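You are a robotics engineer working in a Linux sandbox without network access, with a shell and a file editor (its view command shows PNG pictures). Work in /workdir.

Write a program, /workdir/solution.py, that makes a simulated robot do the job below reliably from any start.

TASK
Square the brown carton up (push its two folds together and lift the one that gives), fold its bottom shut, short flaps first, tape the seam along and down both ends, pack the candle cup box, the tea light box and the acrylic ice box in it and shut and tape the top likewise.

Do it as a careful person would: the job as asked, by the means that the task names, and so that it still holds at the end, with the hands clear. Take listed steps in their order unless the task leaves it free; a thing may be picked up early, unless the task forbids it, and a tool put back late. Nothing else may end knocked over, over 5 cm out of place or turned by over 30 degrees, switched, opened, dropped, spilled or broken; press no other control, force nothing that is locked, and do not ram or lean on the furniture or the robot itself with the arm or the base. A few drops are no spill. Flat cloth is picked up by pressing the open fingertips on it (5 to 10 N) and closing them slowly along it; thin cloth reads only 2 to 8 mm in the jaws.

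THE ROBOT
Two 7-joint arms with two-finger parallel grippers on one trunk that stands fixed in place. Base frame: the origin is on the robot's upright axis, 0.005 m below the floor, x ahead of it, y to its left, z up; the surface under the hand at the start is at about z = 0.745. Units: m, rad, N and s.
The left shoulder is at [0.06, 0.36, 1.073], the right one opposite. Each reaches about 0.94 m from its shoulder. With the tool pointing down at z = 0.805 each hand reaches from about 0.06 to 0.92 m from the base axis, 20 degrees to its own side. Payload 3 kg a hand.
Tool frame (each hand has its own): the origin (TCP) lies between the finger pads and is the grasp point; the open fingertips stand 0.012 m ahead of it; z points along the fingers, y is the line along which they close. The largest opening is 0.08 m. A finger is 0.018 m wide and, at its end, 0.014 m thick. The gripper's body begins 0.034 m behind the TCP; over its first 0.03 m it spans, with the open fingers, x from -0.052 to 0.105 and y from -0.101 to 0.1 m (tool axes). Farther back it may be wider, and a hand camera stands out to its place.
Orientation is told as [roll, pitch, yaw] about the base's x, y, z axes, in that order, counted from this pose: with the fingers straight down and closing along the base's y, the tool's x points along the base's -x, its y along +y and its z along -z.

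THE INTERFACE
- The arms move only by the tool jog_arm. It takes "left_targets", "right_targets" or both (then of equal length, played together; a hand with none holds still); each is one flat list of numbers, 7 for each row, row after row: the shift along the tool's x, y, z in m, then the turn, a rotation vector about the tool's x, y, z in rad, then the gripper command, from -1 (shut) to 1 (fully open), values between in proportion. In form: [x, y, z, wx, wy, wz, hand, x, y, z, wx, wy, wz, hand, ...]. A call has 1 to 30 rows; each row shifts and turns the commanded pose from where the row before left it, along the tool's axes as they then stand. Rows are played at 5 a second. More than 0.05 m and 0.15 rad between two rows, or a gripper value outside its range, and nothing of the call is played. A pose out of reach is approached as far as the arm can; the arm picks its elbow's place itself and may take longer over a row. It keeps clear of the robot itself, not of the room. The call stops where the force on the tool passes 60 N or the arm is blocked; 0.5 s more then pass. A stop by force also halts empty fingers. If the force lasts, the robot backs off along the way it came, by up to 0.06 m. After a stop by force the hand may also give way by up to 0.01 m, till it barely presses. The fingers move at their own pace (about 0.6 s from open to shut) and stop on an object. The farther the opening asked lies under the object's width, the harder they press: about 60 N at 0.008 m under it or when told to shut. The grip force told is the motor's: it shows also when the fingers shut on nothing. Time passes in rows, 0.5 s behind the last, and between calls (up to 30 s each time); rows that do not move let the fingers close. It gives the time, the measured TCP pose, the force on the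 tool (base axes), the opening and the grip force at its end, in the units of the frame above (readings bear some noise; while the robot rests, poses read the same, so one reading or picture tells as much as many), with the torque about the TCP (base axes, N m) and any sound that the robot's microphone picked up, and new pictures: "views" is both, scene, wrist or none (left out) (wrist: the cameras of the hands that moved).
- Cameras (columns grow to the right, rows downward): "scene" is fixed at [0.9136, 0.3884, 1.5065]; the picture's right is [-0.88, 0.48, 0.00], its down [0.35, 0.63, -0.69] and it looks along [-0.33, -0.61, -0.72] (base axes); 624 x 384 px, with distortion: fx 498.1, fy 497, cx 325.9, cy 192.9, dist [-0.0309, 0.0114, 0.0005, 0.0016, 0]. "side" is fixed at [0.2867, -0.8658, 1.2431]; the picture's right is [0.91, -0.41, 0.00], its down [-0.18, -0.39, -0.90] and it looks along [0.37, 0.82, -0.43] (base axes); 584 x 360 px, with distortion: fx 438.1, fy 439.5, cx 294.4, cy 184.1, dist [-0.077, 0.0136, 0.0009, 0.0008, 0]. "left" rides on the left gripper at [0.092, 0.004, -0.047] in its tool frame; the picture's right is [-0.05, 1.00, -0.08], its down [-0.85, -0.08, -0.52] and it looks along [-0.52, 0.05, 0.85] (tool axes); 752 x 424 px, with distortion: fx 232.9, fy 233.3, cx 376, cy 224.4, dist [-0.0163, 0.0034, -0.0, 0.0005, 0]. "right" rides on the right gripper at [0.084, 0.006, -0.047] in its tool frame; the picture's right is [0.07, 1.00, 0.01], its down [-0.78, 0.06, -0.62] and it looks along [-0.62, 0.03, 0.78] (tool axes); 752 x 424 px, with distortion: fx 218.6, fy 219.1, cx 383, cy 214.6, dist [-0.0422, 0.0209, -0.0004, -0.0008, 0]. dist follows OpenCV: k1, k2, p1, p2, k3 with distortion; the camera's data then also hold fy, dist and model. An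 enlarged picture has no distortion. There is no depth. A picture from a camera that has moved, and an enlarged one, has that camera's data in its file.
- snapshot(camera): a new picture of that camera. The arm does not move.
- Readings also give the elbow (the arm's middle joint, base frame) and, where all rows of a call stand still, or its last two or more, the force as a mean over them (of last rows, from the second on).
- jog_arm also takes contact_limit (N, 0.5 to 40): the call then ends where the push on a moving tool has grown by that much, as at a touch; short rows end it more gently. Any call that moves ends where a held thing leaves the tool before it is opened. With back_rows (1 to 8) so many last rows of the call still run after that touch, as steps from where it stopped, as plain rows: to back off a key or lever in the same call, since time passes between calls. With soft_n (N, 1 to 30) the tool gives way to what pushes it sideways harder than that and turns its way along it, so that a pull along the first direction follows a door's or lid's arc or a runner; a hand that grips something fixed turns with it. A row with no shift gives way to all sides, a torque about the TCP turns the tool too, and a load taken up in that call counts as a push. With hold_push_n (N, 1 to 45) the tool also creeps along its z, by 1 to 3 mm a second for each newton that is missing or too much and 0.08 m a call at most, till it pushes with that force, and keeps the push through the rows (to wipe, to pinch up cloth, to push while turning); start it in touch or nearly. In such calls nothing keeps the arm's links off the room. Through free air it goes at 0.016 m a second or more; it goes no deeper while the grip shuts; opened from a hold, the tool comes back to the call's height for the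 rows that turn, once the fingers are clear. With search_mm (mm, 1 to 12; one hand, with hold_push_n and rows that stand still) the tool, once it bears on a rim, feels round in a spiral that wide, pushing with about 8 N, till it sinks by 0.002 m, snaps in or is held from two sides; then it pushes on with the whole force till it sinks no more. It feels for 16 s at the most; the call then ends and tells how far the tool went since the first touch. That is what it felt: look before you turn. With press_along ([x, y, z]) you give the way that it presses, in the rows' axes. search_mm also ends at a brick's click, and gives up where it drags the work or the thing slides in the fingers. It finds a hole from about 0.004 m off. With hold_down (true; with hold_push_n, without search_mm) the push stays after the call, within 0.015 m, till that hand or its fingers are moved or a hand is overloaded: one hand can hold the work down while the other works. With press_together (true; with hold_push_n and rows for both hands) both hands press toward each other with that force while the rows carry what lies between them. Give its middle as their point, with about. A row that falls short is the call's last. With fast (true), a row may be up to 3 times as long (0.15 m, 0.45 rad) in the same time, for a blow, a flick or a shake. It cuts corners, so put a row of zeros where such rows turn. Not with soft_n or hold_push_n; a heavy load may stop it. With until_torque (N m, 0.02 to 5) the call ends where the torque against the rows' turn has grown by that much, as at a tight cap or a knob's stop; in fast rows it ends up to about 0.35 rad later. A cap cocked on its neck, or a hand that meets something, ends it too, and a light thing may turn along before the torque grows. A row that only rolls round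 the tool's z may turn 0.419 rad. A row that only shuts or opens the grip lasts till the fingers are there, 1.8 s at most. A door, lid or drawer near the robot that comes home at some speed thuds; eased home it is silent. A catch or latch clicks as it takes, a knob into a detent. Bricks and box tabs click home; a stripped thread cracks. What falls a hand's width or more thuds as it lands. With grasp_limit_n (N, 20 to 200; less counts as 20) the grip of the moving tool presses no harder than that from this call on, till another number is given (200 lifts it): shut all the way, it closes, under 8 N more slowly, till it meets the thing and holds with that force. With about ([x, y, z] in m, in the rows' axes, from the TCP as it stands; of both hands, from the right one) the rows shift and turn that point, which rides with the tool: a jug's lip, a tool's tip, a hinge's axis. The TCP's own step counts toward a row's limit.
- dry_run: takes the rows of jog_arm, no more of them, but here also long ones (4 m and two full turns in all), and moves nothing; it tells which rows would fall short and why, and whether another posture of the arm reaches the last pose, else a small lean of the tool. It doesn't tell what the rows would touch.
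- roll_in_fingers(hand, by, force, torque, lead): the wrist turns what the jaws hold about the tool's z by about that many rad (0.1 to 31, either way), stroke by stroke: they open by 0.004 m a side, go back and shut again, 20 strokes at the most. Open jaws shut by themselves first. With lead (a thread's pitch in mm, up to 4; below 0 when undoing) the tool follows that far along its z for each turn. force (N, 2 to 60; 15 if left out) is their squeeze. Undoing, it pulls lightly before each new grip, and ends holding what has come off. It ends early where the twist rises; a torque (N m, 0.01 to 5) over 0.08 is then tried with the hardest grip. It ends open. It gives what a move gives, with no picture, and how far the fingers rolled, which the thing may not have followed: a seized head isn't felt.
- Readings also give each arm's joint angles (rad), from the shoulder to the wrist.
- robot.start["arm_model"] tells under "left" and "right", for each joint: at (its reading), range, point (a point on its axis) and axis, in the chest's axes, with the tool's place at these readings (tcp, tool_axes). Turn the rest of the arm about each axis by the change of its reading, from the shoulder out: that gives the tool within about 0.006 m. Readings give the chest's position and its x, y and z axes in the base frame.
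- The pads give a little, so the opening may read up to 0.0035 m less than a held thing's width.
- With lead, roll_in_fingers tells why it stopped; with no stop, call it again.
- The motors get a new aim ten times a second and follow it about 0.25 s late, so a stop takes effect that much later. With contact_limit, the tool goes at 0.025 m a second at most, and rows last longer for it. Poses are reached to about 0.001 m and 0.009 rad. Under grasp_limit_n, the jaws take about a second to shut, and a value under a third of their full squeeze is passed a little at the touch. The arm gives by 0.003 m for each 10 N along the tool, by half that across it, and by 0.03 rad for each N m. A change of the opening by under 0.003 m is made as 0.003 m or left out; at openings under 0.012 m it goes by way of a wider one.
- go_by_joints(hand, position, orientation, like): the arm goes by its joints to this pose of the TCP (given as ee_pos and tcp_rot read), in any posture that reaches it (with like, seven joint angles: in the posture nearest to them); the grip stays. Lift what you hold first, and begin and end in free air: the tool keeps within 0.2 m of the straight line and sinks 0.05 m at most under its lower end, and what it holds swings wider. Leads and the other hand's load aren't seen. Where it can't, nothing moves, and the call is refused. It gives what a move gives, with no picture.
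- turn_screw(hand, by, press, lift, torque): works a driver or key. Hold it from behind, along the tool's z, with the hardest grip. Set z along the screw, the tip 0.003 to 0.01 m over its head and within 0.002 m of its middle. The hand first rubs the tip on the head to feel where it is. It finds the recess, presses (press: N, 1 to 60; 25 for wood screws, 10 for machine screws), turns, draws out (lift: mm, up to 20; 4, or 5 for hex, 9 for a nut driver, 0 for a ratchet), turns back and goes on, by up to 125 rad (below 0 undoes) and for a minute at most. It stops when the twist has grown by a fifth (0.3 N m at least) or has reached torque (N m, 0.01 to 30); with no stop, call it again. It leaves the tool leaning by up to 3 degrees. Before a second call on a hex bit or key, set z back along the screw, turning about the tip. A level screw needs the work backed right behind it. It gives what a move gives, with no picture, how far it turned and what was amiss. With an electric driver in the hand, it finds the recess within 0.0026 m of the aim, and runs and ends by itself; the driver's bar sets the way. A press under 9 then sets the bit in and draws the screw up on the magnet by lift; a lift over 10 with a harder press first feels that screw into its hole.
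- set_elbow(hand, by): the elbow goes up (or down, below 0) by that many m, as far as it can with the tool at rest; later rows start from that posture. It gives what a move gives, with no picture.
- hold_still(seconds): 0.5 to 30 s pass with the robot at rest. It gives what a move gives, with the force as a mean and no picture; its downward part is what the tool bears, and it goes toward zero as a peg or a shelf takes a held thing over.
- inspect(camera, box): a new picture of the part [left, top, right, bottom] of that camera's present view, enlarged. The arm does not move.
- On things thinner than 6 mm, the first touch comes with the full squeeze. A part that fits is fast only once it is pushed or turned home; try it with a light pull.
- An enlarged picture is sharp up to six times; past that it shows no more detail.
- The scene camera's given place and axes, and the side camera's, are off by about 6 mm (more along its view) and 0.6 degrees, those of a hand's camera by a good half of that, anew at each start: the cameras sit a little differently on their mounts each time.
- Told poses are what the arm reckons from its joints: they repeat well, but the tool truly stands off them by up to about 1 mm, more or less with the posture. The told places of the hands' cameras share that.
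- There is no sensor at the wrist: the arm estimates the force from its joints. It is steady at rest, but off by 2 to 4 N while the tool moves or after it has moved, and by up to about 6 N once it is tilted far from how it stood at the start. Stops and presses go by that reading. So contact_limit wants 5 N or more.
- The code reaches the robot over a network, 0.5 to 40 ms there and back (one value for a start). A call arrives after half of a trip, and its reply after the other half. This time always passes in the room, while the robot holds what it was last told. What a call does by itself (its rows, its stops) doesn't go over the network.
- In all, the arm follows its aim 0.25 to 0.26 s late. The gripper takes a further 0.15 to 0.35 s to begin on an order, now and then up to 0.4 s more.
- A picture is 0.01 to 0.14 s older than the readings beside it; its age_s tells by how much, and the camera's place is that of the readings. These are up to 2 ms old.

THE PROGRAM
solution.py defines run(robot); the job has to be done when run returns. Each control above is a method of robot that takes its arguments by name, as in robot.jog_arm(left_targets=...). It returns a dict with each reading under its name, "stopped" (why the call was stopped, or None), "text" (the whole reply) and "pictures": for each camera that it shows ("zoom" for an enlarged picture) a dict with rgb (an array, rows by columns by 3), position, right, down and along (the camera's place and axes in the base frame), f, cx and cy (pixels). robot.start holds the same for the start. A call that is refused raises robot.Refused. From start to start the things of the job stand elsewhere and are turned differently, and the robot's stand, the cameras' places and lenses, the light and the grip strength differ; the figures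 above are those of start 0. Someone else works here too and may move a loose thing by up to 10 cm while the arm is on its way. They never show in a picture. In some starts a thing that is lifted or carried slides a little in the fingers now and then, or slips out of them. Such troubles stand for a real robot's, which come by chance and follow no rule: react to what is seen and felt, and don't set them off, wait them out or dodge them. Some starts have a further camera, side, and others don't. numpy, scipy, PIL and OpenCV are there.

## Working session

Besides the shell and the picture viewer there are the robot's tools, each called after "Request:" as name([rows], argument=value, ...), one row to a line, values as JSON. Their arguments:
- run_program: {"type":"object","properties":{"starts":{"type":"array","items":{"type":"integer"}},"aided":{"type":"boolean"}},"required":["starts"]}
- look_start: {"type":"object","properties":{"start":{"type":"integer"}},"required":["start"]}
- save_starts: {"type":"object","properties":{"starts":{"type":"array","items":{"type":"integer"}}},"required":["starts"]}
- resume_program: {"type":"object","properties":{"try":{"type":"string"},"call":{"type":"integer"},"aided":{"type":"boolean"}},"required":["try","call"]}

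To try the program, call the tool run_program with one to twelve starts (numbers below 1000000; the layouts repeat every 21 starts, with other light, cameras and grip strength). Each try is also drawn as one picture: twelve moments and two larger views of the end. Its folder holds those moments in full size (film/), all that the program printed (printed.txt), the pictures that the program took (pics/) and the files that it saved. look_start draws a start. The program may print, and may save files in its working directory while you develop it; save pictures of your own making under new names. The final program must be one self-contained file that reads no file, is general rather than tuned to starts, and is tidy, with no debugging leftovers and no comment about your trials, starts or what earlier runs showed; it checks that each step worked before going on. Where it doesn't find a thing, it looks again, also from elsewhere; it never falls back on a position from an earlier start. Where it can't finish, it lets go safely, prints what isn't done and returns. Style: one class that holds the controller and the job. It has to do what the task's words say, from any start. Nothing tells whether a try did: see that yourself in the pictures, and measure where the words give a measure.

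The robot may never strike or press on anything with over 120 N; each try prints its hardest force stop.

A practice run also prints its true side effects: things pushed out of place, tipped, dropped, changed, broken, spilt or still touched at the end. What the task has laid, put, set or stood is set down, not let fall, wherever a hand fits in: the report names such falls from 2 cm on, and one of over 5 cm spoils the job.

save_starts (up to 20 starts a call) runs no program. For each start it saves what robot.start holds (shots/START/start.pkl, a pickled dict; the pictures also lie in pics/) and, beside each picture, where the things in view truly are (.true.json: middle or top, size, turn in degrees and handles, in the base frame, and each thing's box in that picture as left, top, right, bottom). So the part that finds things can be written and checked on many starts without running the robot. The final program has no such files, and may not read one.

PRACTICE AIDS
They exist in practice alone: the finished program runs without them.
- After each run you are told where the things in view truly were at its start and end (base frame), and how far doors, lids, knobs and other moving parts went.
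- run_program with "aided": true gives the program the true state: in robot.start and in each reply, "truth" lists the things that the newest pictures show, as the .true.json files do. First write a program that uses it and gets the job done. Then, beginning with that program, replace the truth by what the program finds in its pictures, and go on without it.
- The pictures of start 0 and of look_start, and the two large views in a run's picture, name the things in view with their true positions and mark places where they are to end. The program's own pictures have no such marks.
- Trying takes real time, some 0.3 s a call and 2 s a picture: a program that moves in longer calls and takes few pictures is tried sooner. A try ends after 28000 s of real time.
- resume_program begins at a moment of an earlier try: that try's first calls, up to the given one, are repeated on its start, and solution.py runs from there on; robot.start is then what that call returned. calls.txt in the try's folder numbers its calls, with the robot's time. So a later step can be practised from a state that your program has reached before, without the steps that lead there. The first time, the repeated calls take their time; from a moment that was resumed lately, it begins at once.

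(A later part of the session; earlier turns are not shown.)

```bash
cd /workdir && ls src dev && wc -l src/*.py && cat dev/mk.sh && cat dev/full.py && cat dev/retry.py && cat src/x_aid.py
```

```text
dev:
e1.py
e10.py
e11.py
e12.py
e13.py
e14.py
e15.py
e16.py
e17.py
e18.py
e19.py
e2.py
e20.py
e3.py
e4.py
e5.py
e6.py
e7.py
e8.py
e9.py
full.py
ikt.py
kin.py
lay.py
lib.py
mk.sh
p1.py
p2.py
p3.py
retry.py
scan.py
scan2.py
scan3.py
sub.py
sv.py
t1.py
t2.py
t3.py
t4.py
t5.py
t6.py
v1.py
v2.py
v3.py
v4.py
v5.py
v6.py
vt.py

src:
a_head.py
a_image.py
a_poses.py
b_motion.py
c_look.py
d_plan.py
e_handle.py
f_open.py
g_flaps.py
h_tape.py
j_job.py
x_aid.py
  175 src/a_head.py
  297 src/a_image.py
  147 src/a_poses.py
  120 src/b_motion.py
  107 src/c_look.py
   94 src/d_plan.py
  118 src/e_handle.py
   68 src/f_open.py
  124 src/g_flaps.py
  102 src/h_tape.py
   61 src/j_job.py
  106 src/x_aid.py
 1519 total
#!/bin/bash
# usage: mk.sh test.py [run call]
cd /workdir; cat src/[a-w]_*.py src/x_aid.py "$1" > solution.py
if [ -n "$2" ]; then python3 -c "
import sys,zlib,base64,glob
f=glob.glob('runs/$2/**/state_$3.pkl',recursive=True)[0]
print('BASE=$3;STATE=%r'%base64.b64encode(zlib.compress(open(f,'rb').read())))" >> solution.py; else echo "BASE=0;STATE=None" >> solution.py; fi
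python3 -m py_compile solution.py

def run(robot):
    begin(robot).run()

def run(robot):
    begin(robot, True).run()
import pickle, os, sys, traceback, zlib, base64
np.set_printoptions(precision=4, suppress=True, linewidth=200)


class Counter:
    def __init__(s, robot, base):
        s.robot, s.n, s.start, s.Refused, s.truth = robot, base, robot.start, robot.Refused, {}
        s.take(robot.start)
    def take(s, o):
        t = o.get('truth') or []
        t = {x['name']: x for x in (t.get('things', []) if isinstance(t, dict) else t)}
        if o.get('pictures') or 'last' not in s.__dict__: s.last = t; s.truth.update(t)
        return o
    def __getattr__(s, k):
        def call(**kw):
            s.n += 1
            o = s.take(getattr(s.robot, k)(**kw))
            if k == 'jog_arm':
                odd = [l[:160] for l in o['text'].split('\n') if not l.startswith(('time', 'left_', 'right_', 'chest', 'left joints allow', 'right joints allow', 'stops so far'))]
                odd = [l[:28] if 'as much as was asked' in l else l for l in odd if 'icture' not in l]
                if odd: say('  [%d]' % s.n, odd, *[np.round(o[h + '_joint angles'], 1) for h in HANDS if 'reach' in o['text'] and h + ' hand out' in o['text']])
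            return o
        return call


def panel_centres(th, fl):
    w = np.array([np.cos(th), 0, np.sin(th)]); S, T, N = np.eye(3); m = np.array([np.sin(th), 0, -np.cos(th)])
    o = N * 0.00175; W = {'front': (o, N, 0.0503), 'back': (o + w * WIDTH, -N, 0.0503), 'left': (o - S * LENGTH / 2 + w * WIDTH / 2, m, 0.046), 'right': (o + S * LENGTH / 2 + w * WIDTH / 2, -m, 0.046)}
    out = {}
    for k, (c, i, h) in W.items():
        out['brown carton' if k == 'front' else 'brown carton %s wall' % k] = c - i * 0.00175
        for e, sg in (('top', 1), ('bottom', -1)):
            n = 'brown carton %s %s flap' % (k, e); a = np.radians(fl.get(n, 0))
            out[n] = c + T * sg * (h + 0.0342 * np.cos(a)) + i * (0.0342 * np.sin(a) - 0.00175)
    return out


class Aided(CartonJob):
    snaps = True
    def true_state(s, cams=('scene', 'side')):
        r = s.robot
        if cams: r.truth = {k: v for k, v in r.truth.items() if 'carton' not in k}
        for c in cams:
            try: r.snapshot(camera=c)
            except r.Refused: pass
        t = r.truth if cams else r.last; fl = {k: v['now'] for k, v in t.items() if 'flap' in k}
        th = [t[k]['now'] for k in ('brown carton left wall', 'brown carton right wall') if k in t] + [180 - t[k]['now'] for k in ('brown carton back wall',) if k in t]
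        th = np.radians((th + [88.88])[0]); M = panel_centres(th, fl); K = [k for k in M if k in t]
        if len(K) < 3: return None
        A = np.array([M[k] for k in K]); B = np.array([t[k]['centre'] for k in K])
        R = Rotation.align_vectors(B - B.mean(0), A - A.mean(0))[0].as_matrix(); o = B.mean(0) - R @ A.mean(0)
        mid = o + R @ (np.array([np.cos(th), 0, np.sin(th)]) * WIDTH / 2 + [0, 0, 0.00175])
        return SimpleNamespace(middle=mid, R=R, origin=o + R[:, 2] * 0.00175, angle=np.degrees(th), flaps=fl, yaw=bearing(R[:, 0]))
    def told(s, c):
        return '' if c is None else 'th %.1f %s mid %s yaw %.1f T %s' % (c.angle, ' '.join('%s%s=%.0f' % (k.split()[2][0], k.split()[3][0], v) for k, v in sorted(c.flaps.items(), key=lambda a: a[0].split()[3] + a[0]) if abs(v) > 2), np.round(c.middle, 3), c.yaw, np.round(c.R[:, 1], 2))
    def off(s, i):
        if i.name == 'carton':
            c = s.true_state(())
            if c is None: return 'at %s %.1f ang %.1f' % (np.round(i.middle, 3), i.yaw, i.angle)
            return 'off %s yaw %.1f ang %.1f' % (np.round((i.middle - (c.origin if i.lying else c.middle)) * 1000), wrap(i.yaw - c.yaw, 180), i.angle)
        t = s.robot.last.get('red tape gun' if i.name == 'tape gun' else i.name)
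        if not t: return 'at %s %.1f' % (np.round(i.middle, 3), i.yaw)
        m = np.array(t['centre']) - (i.name == 'tape gun') * (heading(t['yaw']) * 0.037 + heading(t['yaw'] + 90) * 0.0168)
        return 'off %s yaw %.1f' % (np.round((i.middle - m) * 1000), wrap(bearing(axes_of(i)[:, 0]) - t['yaw'], 180))
    def log(s, tag, *a):
        if tag == 'approach': txt = '%s %s | there %s | gain %.2f support %.2f' % (a[0].name, s.off(a[0]), s.off(a[1]), a[3], a[4])
        elif tag == 'found': txt = '%s %s support %.2f' % (a[0].name, s.off(a[0]), a[1])
        elif tag == 'load': txt = '%s %s pitch %.1f shift %s support %.2f gap %.4f' % (a[0].name, s.off(a[0]), a[0].pitch, np.round(1000 * (s.pose(s.load.hand)[1].T @ (a[0].middle - s.pose(s.load.hand)[0]) - s.load.offset), 1), a[1], s.gap(s.load.hand))
        elif tag == 'carton': txt = '%s folds %s || %s' % (s.off(s.carton), np.round(s.carton.folds), s.told(s.true_state(())))
        elif tag == 'work': txt = '%s %s %s' % (s.work.place, s.work.yaws, np.round(a, 2))
        elif tag == 'roll': txt = '%s %s R%s L%s' % (np.round(s.roller, 4), s.roller_place(), s.force('right'), s.force('left'))
        else: txt = '%s L%s R%s | %s' % (' '.join(str(np.round(x, 4)) for x in a), s.force('left'), s.force('right'), s.told(s.true_state()) if s.snaps else '')
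        say('%d %s: %s' % (s.robot.n, tag, txt))
    def look(s, hands=HANDS):
        views = CartonJob.look(s, hands)
        pics = [{**v.picture, 'hand': h, 'rgb': cv2.imencode('.png', v.picture['rgb'])[1]} for v, h in zip(views, hands)]
        if s.work: pickle.dump(dict(pics=pics, truth=s.robot.last, state=s.state()), open('look_%d.pkl' % s.robot.n, 'wb'))
        return views
    def state(s):
        return {k: v for k, v in s.__dict__.items() if k not in ('robot', 'reading', 'skip', 'until')}
    done, skip, until = 0, 0, 99
    def insist(s, step, *a):
        if s.skip: s.skip -= 1; return
        if s.done >= s.until: raise RuntimeError('until')
        CartonJob.insist(s, step, *a); s.done += 1
        pickle.dump(s.state(), open('state_%d.pkl' % s.robot.n, 'wb'))
        say('== %d step %d %s t=%.0f' % (s.robot.n, s.done, step.__name__, s.reading['time']))
    def recover(s):
        say('TROUBLE ' + ' < '.join('%s:%d' % (f.name, f.lineno) for f in traceback.extract_tb(sys.exc_info()[2])[:0:-1]), sys.exc_info()[1])
        if not s.robot.retry: raise RuntimeError('no retry')
        CartonJob.recover(s)


def say(*a):
    with open('log.txt', 'a') as f: print(*a, file=f)


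def begin(robot, retry=False):
    j = Aided(Counter(robot, BASE)); j.robot.retry = retry; j.snaps = bool(robot.start.get('truth')) or BASE > 0
    if STATE: j.__dict__.update(pickle.loads(zlib.decompress(base64.b64decode(STATE)))); j.skip = j.done
    return j
def zoom(s, cam, P, rad):
    pic = s.robot.snapshot(camera=cam)['pictures'][cam]; d = P - pic['position']; z = d @ pic['along']
    u, v, r = pic['cx'] + pic['f'] * (d @ pic['right']) / z, pic['cy'] + pic['f'] * (d @ pic['down']) / z, rad / z * pic['f']
    H, W = pic['rgb'].shape[:2]
    s.robot.inspect(camera=cam, box=[int(max(0, u - r * W / H)), int(max(0, v - r)), int(min(W, u + r * W / H)), int(min(H, v + r))])
```

```bash
cd /workdir && cat src/a_head.py src/a_image.py
```

```text
"""Erects a flat carton, tapes its bottom, packs three boxes into it and tapes its top."""
from itertools import islice
from types import SimpleNamespace

import cv2
import numpy as np
from scipy.optimize import minimize
from scipy.spatial.transform import Rotation

X, Y, UP = np.eye(3)
DOWN = np.diag([-1.0, 1.0, -1.0])
HANDS = ("left", "right")
SIDE = {"left": 1.0, "right": -1.0}
OTHER = {"left": "right", "right": "left"}
OPEN, SHUT = 1.0, -1.0
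ARM, TABLE = 0.715, 0.743
REST = [0.0, -0.3, 0.0, 2.4, 0.0, 1.0, 0.0]
# Where the left hand looks round from: x, y, z, turn inward and tilt. The right hand mirrors it.
SURVEY = ((0.48, 0.2, 1.16, 0, -12), (0.72, 0.25, 1.1, 0, 0), (0.6, 0.17, 1.13, 85, -8), (0.6, 0.14, 1.13, 165, -15))

# The carton, in metres: wall lengths, hinge heights over its middle, flaps.
LENGTH, WIDTH, BOARD = 0.19, 0.135, 0.0035
LONG_HINGE, SHORT_HINGE, FLAP = 0.0503, 0.046, 0.0675
TO_FLAP_TIPS, TO_SHUT_FACE = 0.119, 0.0538
FLAT = 2.0
# Opening it: the angle between its walls, how far the hands press past the folds, and the lean of each hand.
OPENING = ((FLAT, -0.02, 10, 20), (FLAT, 0, 10, 20), (FLAT, 0.018, 10, 20), (6, 0.018, 10, 20), (15, 0.012, 10, 20),
           (30, 0.007, 10, 20), (45, 0.005, 12, 25), (60, 0.001, 25, 30), (72, 0.001, 31, 30), (83, 0.001, 31, 30))
# Pushing a flap: its fold, how far from its hinge it is touched, and the hand's lean.
UNDER = (-62, 0.052, 62)
# The roller's outermost places: along the seam, over the carton's middle, and the slope of the gun.
TAPE_CORNERS = ((0.14, 0.1, 10), (0.14, 0.007, 10), (-0.085, 0.062, -45), (-0.12, 0.064, -65), (-0.11, 0.005, -65))

BOXES = {
    "candle cup box": (0.115, 0.052, 0.042),
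    "tea light box": (0.12, 0.042, 0.038),
    "acrylic ice box": (0.075, 0.05, 0.04),
}

# Colours, as Lab's a and b over its lightness.
TINTS = {"candle cup box": (0.0, 0.0), "tea light box": (-0.26, -0.14), "acrylic ice box": (0.33, -0.39),
         "tape gun": (0.68, 0.47), "leaflet": (0.0, 0.05)}
CELL = 0.003
SETTING, SQUEEZE, ROLLING_FORCE, HANDLE = 7, 0.005, 5, 0.022

# The edges of a fingertip in the tool frame; two places on the tape gun, from where it is gripped.
FINGERTIP = np.array([[0.0065, 0, 0.012], [-0.0065, 0, 0.012], [0.009, 0, 0.0095], [-0.009, 0, 0.0095]])
ROLL_TOP = np.array([0.074, 0.0275, 0.0245])
ROLLER = np.array([0.1807, -0.0327, 0.0])


def require(condition, complaint):
    if not condition:
        raise RuntimeError(complaint)


def first(entry):
    return entry[0]


# ---------------------------------------------------------------------- geometry

def length(v):
    return np.linalg.norm(v, axis=-1)


def unit(v):
    return v / length(v)[..., None]


def cos(degrees):
    return np.cos(np.radians(degrees))


def sin(degrees):
    return np.sin(np.radians(degrees))


def wrap(degrees, period=360):
    return (degrees + period / 2) % period - period / 2


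def heading(degrees):
    return np.array([cos(degrees), sin(degrees), 0.0])


def bearing(v):
    return np.degrees(np.arctan2(v @ Y, v @ X))


def turn(axis, degrees):
    return Rotation.from_rotvec(np.radians(degrees) * np.asarray(axis, float)).as_matrix()


def frame(z, x):
    """The axes whose z is given and whose x lies nearest to the given one."""
    z = unit(z)
    x = unit(x - z * (x @ z))
    return np.column_stack([x, np.cross(z, x), z])


def slant(out, degrees):
    """The upright, leant toward `out`."""
    return UP * cos(degrees) + out * sin(degrees)


def lean(out, degrees):
    """A tool that points down, its wrist and its camera leant toward `out`."""
    return frame(-slant(out, degrees), slant(out, degrees + 90))


def touching(point, normal, axes):
    """The tool position at which the fingertips touch a plane at `point`."""
    tip = axes[:, 2] * 0.012
    return point - tip + normal * (tip @ normal - min(FINGERTIP @ axes.T @ normal))


def jaws(opening):
    return float(np.clip(opening / 0.04 - 1, -1, 1))


def back_from(pose, distance):
    return (pose[0] - pose[1][:, 2] * distance, *pose[1:])


def raised(pose, height):
    return (pose[0] + UP * height, *pose[1:])


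# ---------------------------------------------------------------------- the arms

def shoulder(hand):
    return np.array([0.06, 0.36 * SIDE[hand], 1.073])


def wrist(hand, position, axes):
    """Where the wrist's joint stands from the shoulder."""
    flange = position - axes[:, 2] * 0.21 - shoulder(hand)
    return flange - 0.088 * unit(flange - axes[:, 2] * (flange @ axes[:, 2:]))


def middle_roll(hand, position):
    return bearing(position - shoulder(hand)) - 45 * SIDE[hand]


def roll_of(hand, position, axes):
    """By how many degrees the tool is rolled from the middle of the wrist's range."""
    return wrap(bearing(np.cross(axes[:, 1], UP) - axes[:, 0]) - middle_roll(hand, position))


def swing_and_roll(hand, position, axes, before):
    """Splits an orientation into a tilt and a roll that stays in the wrist's range, or close to the roll before."""
    normal = np.cross(-UP, axes[:, 2])
    tilt = normal / max(np.linalg.norm(normal), 1e-9) * np.arccos(np.clip(-axes[2, 2], -1, 1))
    roll = np.radians(middle_roll(hand, position) + roll_of(hand, position, axes))
    step = wrap(roll - before, 2 * np.pi)
    return np.r_[tilt, before + step if abs(step) < 0.4 else roll]


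def strain(hand, position, axes):
    """How near a pose comes to an end of the arm's reach or of the wrist's roll. 1 is the end."""
    reach = length(wrist(hand, position, axes)) / ARM
    return np.max([reach, 1.24 - reach, 0.7 + 0.3 * abs(roll_of(hand, position, axes)) / (190 + 32 * axes[2, 2])], axis=0)


def hand_points(position, axes, grip=OPEN):
    """Points over the outside of a hand, the twelve of its fingers first."""
    fingers = [(x, side * (0.02 * (grip + 1) + y), z) for side in (-1, 1) for x in (-0.009, 0.009)
               for y, z in ((0, 0.012), (0.014, 0.012), (0.02, -0.012))]
    body = [(x, y, z) for x in (-0.045, 0.03) for y in (-0.101, -0.05, 0, 0.05, 0.101) for z in (-0.034, -0.07, -0.11)]
    camera = [(x, y, z) for x in (0.074, 0.111) for y in (-0.022, 0.022) for z in (-0.05, -0.086)]
    arm = [(x, y, z) for x, y in ((0.06, 0), (0, 0.06), (-0.06, 0), (0, -0.06)) for z in (-0.16, -0.2, -0.24, -0.29)]
    return position[..., None, :] + np.array(fingers + body + camera + arm) @ axes.T


# ---------------------------------------------------------------------- shapes
# A block is four rows: its middle and its three half edges. A line is its two ends.
BLOCK_EDGES = np.array([[np.r_[1, np.roll([end, a, b], axis)] for end in (-1, 1)]
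                        for a in (-1, 1) for b in (-1, 1) for axis in range(3)])


def thing(name, middle, yaw=0.0, **more):
    return SimpleNamespace(name=name, middle=np.array(middle, float), yaw=yaw, pitch=0.0, frame=np.eye(3), **more)


def changed(item, **changes):
    return SimpleNamespace(**{**vars(item), **changes})


def near(item, goal, distance, degrees):
    return np.linalg.norm(item.middle - goal.middle) < distance and abs(item.yaw - goal.yaw) < degrees


def carton_blocks(carton):
    """Walls and flaps. A lying carton is placed by its lowest wall, a standing one by its middle."""
    across, tube = (UP, Y) if carton.lying else (Y, UP)
    short = X * cos(carton.angle) + across * sin(carton.angle)
    end = X * sin(carton.angle) - across * cos(carton.angle)
    middle = short * WIDTH / 2 * carton.lying
    walls = [(X * LENGTH / 2, end, short * WIDTH / 2, SHORT_HINGE), (short * WIDTH / 2, across, X * LENGTH / 2, LONG_HINGE)]
    walls += [(-place, -out, along, hinge) for place, out, along, hinge in walls]
    blocks = []
    for (place, out, along, hinge), upper_fold in zip(walls, carton.folds):
        blocks.append([middle + place + out * BOARD / 2, along, tube * hinge, out * BOARD / 2])
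        for way, fold in ((tube, upper_fold), (-tube, carton.lower_fold)):
            flap, board = (way * cos(fold) - out * sin(fold)) * FLAP / 2, (out * cos(fold) + way * sin(fold)) * BOARD / 2
            blocks.append([middle + place + way * hinge + flap + board, along - unit(along) * 0.003, flap, board])
    return blocks


def ring(middle, radius):
    return [[middle + heading(angle) * radius, middle + heading(angle + 15) * radius] for angle in range(0, 360, 15)]


def edges_of(blocks):
    return np.einsum("eki,bij->bekj", BLOCK_EDGES, blocks).reshape(-1, 2, 3)


def axes_of(item):
    return item.frame @ turn(UP, item.yaw) @ turn(Y, item.pitch)


def shape(item):
    """The blocks that a thing fills and the edges by which it is known, in the base frame."""
    if item.name == "tape gun":
        blocks = [[X * -0.0515 - UP * 0.001, X * 0.063, Y * 0.0105, UP * 0.0155],
                  [ROLL_TOP - UP * 0.026, X * 0.05, Y * 0.05, UP * 0.025], [X * 0.155 - Y * 0.03, X * 0.035, Y * 0.025, UP * 0.025]]
        lines = [*edges_of(blocks[:1]), *ring(ROLL_TOP, 0.054), *ring(ROLL_TOP, 0.037)]
    elif item.name == "leaflet":
        foot, half, rise = Y * -0.096 + UP * 0.004, X * 0.21, Y * 0.144 + UP * 0.258
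        blocks = [[foot + rise / 2 + Y * 0.1, half, rise / 2, Y * 0.1]]
        lines = [[foot - half, foot + half], [foot - half, foot - half + rise], [foot + half, foot + half + rise]]
    else:
        blocks = carton_blocks(item) if item.name == "carton" else [[0 * X, *np.diag(BOXES[item.name]) / 2]]
        lines = edges_of(blocks)
    spin = axes_of(item).T
    return np.array(blocks) @ spin + np.outer([1, 0, 0, 0], item.middle), np.array(lines) @ spin + item.middle


def blocks_of(items):
    return np.concatenate([np.zeros((0, 4, 3))] + [shape(item)[0] for item in items if item])


def outline(item):
    """Points along the edges of a thing's blocks."""
    lines = edges_of(shape(item)[0])
    return np.concatenate([along_lines(lines, *sampling(lines, 0.03)), lines[::3].reshape(-1, 3)])


def between(item, goal):
    """A thing at steps along its straight way to a goal."""
    count = int(np.linalg.norm(goal.middle - item.middle) / 0.03 + abs(goal.yaw - item.yaw) / 10) + 2
    return [changed(item, middle=middle, yaw=yaw)
            for middle, yaw in zip(np.linspace(item.middle, goal.middle, count), np.linspace(item.yaw, goal.yaw, count))]


def clearance(points, blocks):
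    """How far the nearest of the points stays from the blocks, below 0 inside one. Takes many sets of points at once."""
    least = np.ones(points.shape[:-2])
    for middle, *halves in blocks:
        inverse = np.linalg.inv(halves)
        beyond = (abs((points - middle) @ inverse) - 1) / length(inverse.T)
        least = np.minimum(least, beyond.max(axis=-1).min(axis=-1, initial=1.0))
    return least


def sampling(lines, spacing):
    """Spreads points over lines: for each its line and its share of the way along that."""
    counts = np.round(np.linalg.norm(lines[:, 1] - lines[:, 0], axis=1) / spacing + 0.1).astype(int)
    return np.repeat(np.arange(len(lines)), counts), np.concatenate([(np.arange(n) + 0.5) / max(n, 1) for n in counts])


def along_lines(lines, which, share):
    return lines[which, 0] + (lines[which, 1] - lines[which, 0]) * share[:, None]


def in_sight(points, eye, blocks):
    seen = np.ones(len(points), bool)
    for middle, *halves in blocks:
        inverse = np.linalg.inv(halves * (1 - 0.0003 / np.linalg.norm(halves, axis=1))[:, None])
        start, way = (points - middle) @ inverse, (eye - points) @ inverse + 1e-9
        low, high = (-1 - start) / way, (1 - start) / way
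        seen &= np.minimum(low, high).max(axis=1).clip(0) >= np.maximum(low, high).min(axis=1)
    return seen


# ---------------------------------------------------------------------- pictures

def view_of(picture, mount):
    """A picture made ready for measuring. `mount.error` corrects the place and the axes of its camera."""
    lab = cv2.GaussianBlur(cv2.cvtColor(np.float32(picture["rgb"]) / 255, cv2.COLOR_RGB2Lab), (0, 0), 0.7)
    colour = lab * np.float32([1, 1.5, 1.5])
    edges = edge_field(colour)
    return SimpleNamespace(picture=picture, mount=mount, colour=colour, edges=np.float32(np.dstack([edges.real, edges.imag])),
                           tint=lab[..., 1:] / (lab[..., :1] + 16))


def project(view, points):
    """The pixels at which points show; far outside the picture for those behind the camera."""
    picture, error = view.picture, view.mount.error
    axes = np.column_stack([picture["right"], picture["down"], picture["along"]])
    local = (points - picture["position"] - axes @ error[:3]) @ (axes @ Rotation.from_rotvec(error[3:]).as_matrix())
    depth = np.maximum(local[..., 2], 1e-6)
    x, y = (local[..., 0] / depth).clip(-2.5, 2.5), (local[..., 1] / depth).clip(-1.6, 1.6)
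    k1, k2, p1, p2 = picture.get("dist", np.zeros(5))[:4]
    square = x * x + y * y
    scale = np.maximum(1 + square * (k1 + square * k2), 0.75) + 2 * (p1 * y + p2 * x)
    return np.stack([picture["cx"] + picture["f"] * (x * scale + p2 * square),
                     picture["cy"] + picture.get("fy", picture["f"]) * (y * scale + p1 * square)], axis=-1)


def shows(view, pixels):
    return ((pixels > 3) & (pixels < np.array(view.tint.shape[1::-1]) - 4)).all(axis=-1)


def sample(image, pixels):
    return cv2.remap(image, np.float32(pixels), None, cv2.INTER_LINEAR, borderMode=cv2.BORDER_REPLICATE)


def edge_field(image):
    """Edges as complex numbers: the square of the gradient, summed over the colours."""
    gradient = cv2.Sobel(image, -1, 1, 0, scale=1 / 8) + 1j * cv2.Sobel(image, -1, 0, 1, scale=1 / 8)
    return (gradient ** 2).sum(axis=-1)


def level_grid(middle, cells, cell=CELL):
    steps = np.arange(-cells, cells + 1) * cell
    return middle + steps[None, :, None] * X + steps[:, None, None] * Y


def level_maps(views, grid, tint=None, contrast=2.5):
    """What the views agree on in a level plane: its edges, and where it has the given tint."""
    edges, paint, count = 0, np.zeros(grid.shape[:2]), 0.5
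    for view in views:
        pixels = project(view, grid)
        shown, field = shows(view, pixels), edge_field(sample(view.colour, pixels))
        edges, count = edges + shown * field / (abs(field) + contrast ** 2), count + shown
        if tint is not None:
            off = np.linalg.norm(sample(view.tint, pixels) - tint, axis=-1) / (0.15 + 0.15 * np.hypot(*tint))
            paint += shown * np.exp(-off ** 2)
    return edges / count, cv2.blur(paint / count, (3, 3))


def candidates(views, item, within, yaws):
    """Yields (score, middle, yaw), best first: where within that distance a thing's level edges and its colour show."""
    blocks, lines = shape(item)
    lines = lines[abs(lines[:, 1, 2] - lines[:, 0, 2]) < 0.1 * np.linalg.norm(lines[:, 1] - lines[:, 0], axis=1)]
    which, share = sampling(lines, CELL)
    points = along_lines(lines, which, share)
    seen = in_sight(points, item.middle + UP * 0.3, blocks)
    offsets, outward = points[seen] - item.middle, np.cross(UP, (lines[:, 1] - lines[:, 0])[which[seen]])
    outward /= np.copysign(np.linalg.norm(outward, axis=1), (outward * offsets).sum(axis=1))[:, None]
    reach, rim = int(within / CELL), int(np.linalg.norm(offsets[:, :2], axis=1).max() / CELL) + 6
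    scores = np.zeros((len(yaws), 2 * reach + 1, 2 * reach + 1), np.float32)
    layers = np.round((offsets[:, 2] - offsets[:, 2].max()) / 0.009)
    for part in (layers == layer for layer in np.unique(layers) if np.mean(layers == layer) > 0.05):
        grid = level_grid(item.middle + UP * offsets[part, 2].mean(), reach + rim)
        edges, paint = level_maps(views, grid, TINTS.get(item.name))
        maps = cv2.GaussianBlur(np.float32(np.dstack([edges.real, edges.imag, paint])), (0, 0), 0.8)
        for score, yaw in zip(scores, yaws):
            places, outs = (vectors[part] @ turn(UP, yaw - item.yaw).T for vectors in (offsets, outward))
            doubled = (outs[:, 0] + 1j * outs[:, 1]) ** 2
            pattern = np.zeros((2 * rim + 1, 2 * rim + 1, 3), np.float32)
            for channel, aside, weight in ((0, 0, doubled.real), (1, 0, doubled.imag), (2, -0.01, 1), (2, 0.012, -0.8)):
                cells = np.round((places + outs * aside) / CELL).astype(int) + rim
                np.add.at(pattern, (cells[:, 1], cells[:, 0], channel), weight)
            score += cv2.matchTemplate(maps, pattern, cv2.TM_CCORR) / len(offsets)
    grid = level_grid(item.middle, reach)
    while scores.max() > 0:
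        best = np.unravel_index(scores.argmax(), scores.shape)
        yield float(scores[best]), grid[best[1:]], float(yaws[best[0]])
        scores[:, np.linalg.norm(grid - grid[best[1:]], axis=-1) < rim * CELL / 2] = 0


def edge_profiles(view, pixels, normals, span):
    """For each pixel, how clearly an edge crosses its normal at every half pixel within the span."""
    field = sample(view.edges, pixels[:, None] + normals[:, None] * np.arange(-span, span + 0.1, 0.5)[:, None])
    doubled = np.column_stack([normals[:, 0] ** 2 - normals[:, 1] ** 2, 2 * normals[:, 0] * normals[:, 1]])
    strength = np.float32((field * doubled[:, None]).sum(axis=-1).clip(0))
    return strength / (cv2.dilate(strength, np.ones((1, 9))) + 1.5 ** 2)


def adjust(knobs, amounts):
    for (owner, name, step), amount in zip(knobs, amounts):
        setattr(owner, name, getattr(owner, name) + step * amount)


def best_amounts(profiles, slopes, span, blurs):
    """The knob amounts that bring the most points onto edges; `slopes` tells the pixels that each moves them."""
    rows, amounts = np.arange(len(profiles)), np.zeros(slopes.shape[1])

    def cost(trial, table):
        place = (2 * (slopes @ trial + span)).clip(0, 4 * span - 1e-3)
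        low, high = table[rows, place.astype(int)], table[rows, place.astype(int) + 1]
        return trial @ trial - (low + (high - low) * (place % 1)).sum(), 2 * trial - 2 * (high - low) @ slopes

    for blur in blurs:
        blurred = cv2.GaussianBlur(profiles, (0, 1), 2 * blur)
        for knob in np.eye(len(amounts)):
            amounts = min(amounts + knob * np.linspace(-1, 1, 21)[:, None], key=lambda trial: cost(trial, blurred)[0])
        amounts = minimize(cost, amounts, args=(blurred,), jac=True, method="BFGS", options={"maxiter": 80}).x
    return amounts, -cost(amounts, profiles)[0] / len(profiles)


def fit(views, items, knobs, span=16):
    """Turns knobs, (owner, attribute, likely error), till the things' edges lie on the pictures'. Returns the share that do."""
    def outlines():
        return [np.concatenate(parts) for parts in zip(*map(shape, items))]

    def trace(ahead=0.0):
        points = along_lines(outlines()[1], which, share + ahead)
        return np.concatenate([project(view, points[mask]) for view, mask in zip(views, masks)])

    support = 0.0
    for blurs in ((3, 1.5), (1.2, 0.6)):
        blocks, lines = outlines()
        which, share = sampling(lines, 0.009)
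        spots = along_lines(lines, which, share)
        masks = [shows(view, project(view, spots)) & in_sight(spots, view.picture["position"], blocks) for view in views]
        owner = np.repeat(np.arange(len(views)), np.sum(masks, axis=1))
        if len(owner) < 20:
            return 0.0
        pixels = trace()
        normals = (trace(0.01) - pixels)[:, ::-1] * [1, -1]
        normals /= np.linalg.norm(normals, axis=1, keepdims=True) + 1e-12
        profiles = np.concatenate([edge_profiles(views[n], pixels[owner == n], normals[owner == n], span)
                                   for n in np.unique(owner)])
        slopes = []
        for knob in knobs:
            adjust([knob], [0.01])
            slopes.append(((trace() - pixels) * normals).sum(axis=1) * 100)
            adjust([knob], [-0.01])
        amounts, support = best_amounts(profiles, np.column_stack(slopes), span, blurs)
        adjust(knobs, amounts)
    return support


def knobs_of(item, height=0.0):
    knobs = [(item, "middle", X * 0.008), (item, "middle", Y * 0.008), (item, "middle", UP * height), (item, "yaw", 5.0)]
    if item.name == "carton" and item.angle != FLAT:
        knobs += [(item, "angle", 6.0)] + [(item, "folds", flap * 10) for flap in np.eye(4) if not item.lying]
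    return knobs


def locate(views, item, within, yaws, tries=3, height=0.0):
    """Moves a thing to the place that the pictures bear out best. Returns the share of its edges that show there."""
    found = []
    for score, middle, yaw in islice(candidates(views, item, within, yaws), tries):
        trial = changed(item, middle=middle, yaw=yaw)
        support = fit(views, [trial], knobs_of(trial, height))
        found.append((score + 2 * support, support, trial))
    _, support, trial = max(found, key=lambda entry: entry[0], default=(0, 0.0, item))
    vars(item).update(vars(trial))
    return support


def table_edges(views, height, inside):
    """Up to four square-set lines, (outward normal, offset), that show clearly round the points known to be on the table."""
    grid = level_grid(np.r_[inside.mean(axis=0)[:2], height], 230)
    edges = level_maps(views, grid, contrast=5.0)[0]
    points, edges = grid[abs(edges) > 0.15], edges[abs(edges) > 0.15]
    lines = []
    for angle in np.arange(0, 360, 0.5):
        normal, least = heading(angle), (inside @ heading(angle)).max()
        cells = ((points @ normal - least) / CELL + 1).clip(0, 150).astype(int)
        votes = np.bincount(cells, (edges * np.exp(-2j * np.radians(angle))).real.clip(0) ** 2, 151)[1:-1]
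        votes = np.convolve(votes, [-1, -1, 0, 1, 2, 1, 0, -1, -1], "same")
        lines.append((votes.max(), normal, least + (votes.argmax() + 0.5) * CELL))
    best = max((lines[start::180] for start in range(180)), key=lambda four: sum(map(first, four)))
    return [(normal, offset) for votes, normal, offset in best if votes > 100]
```

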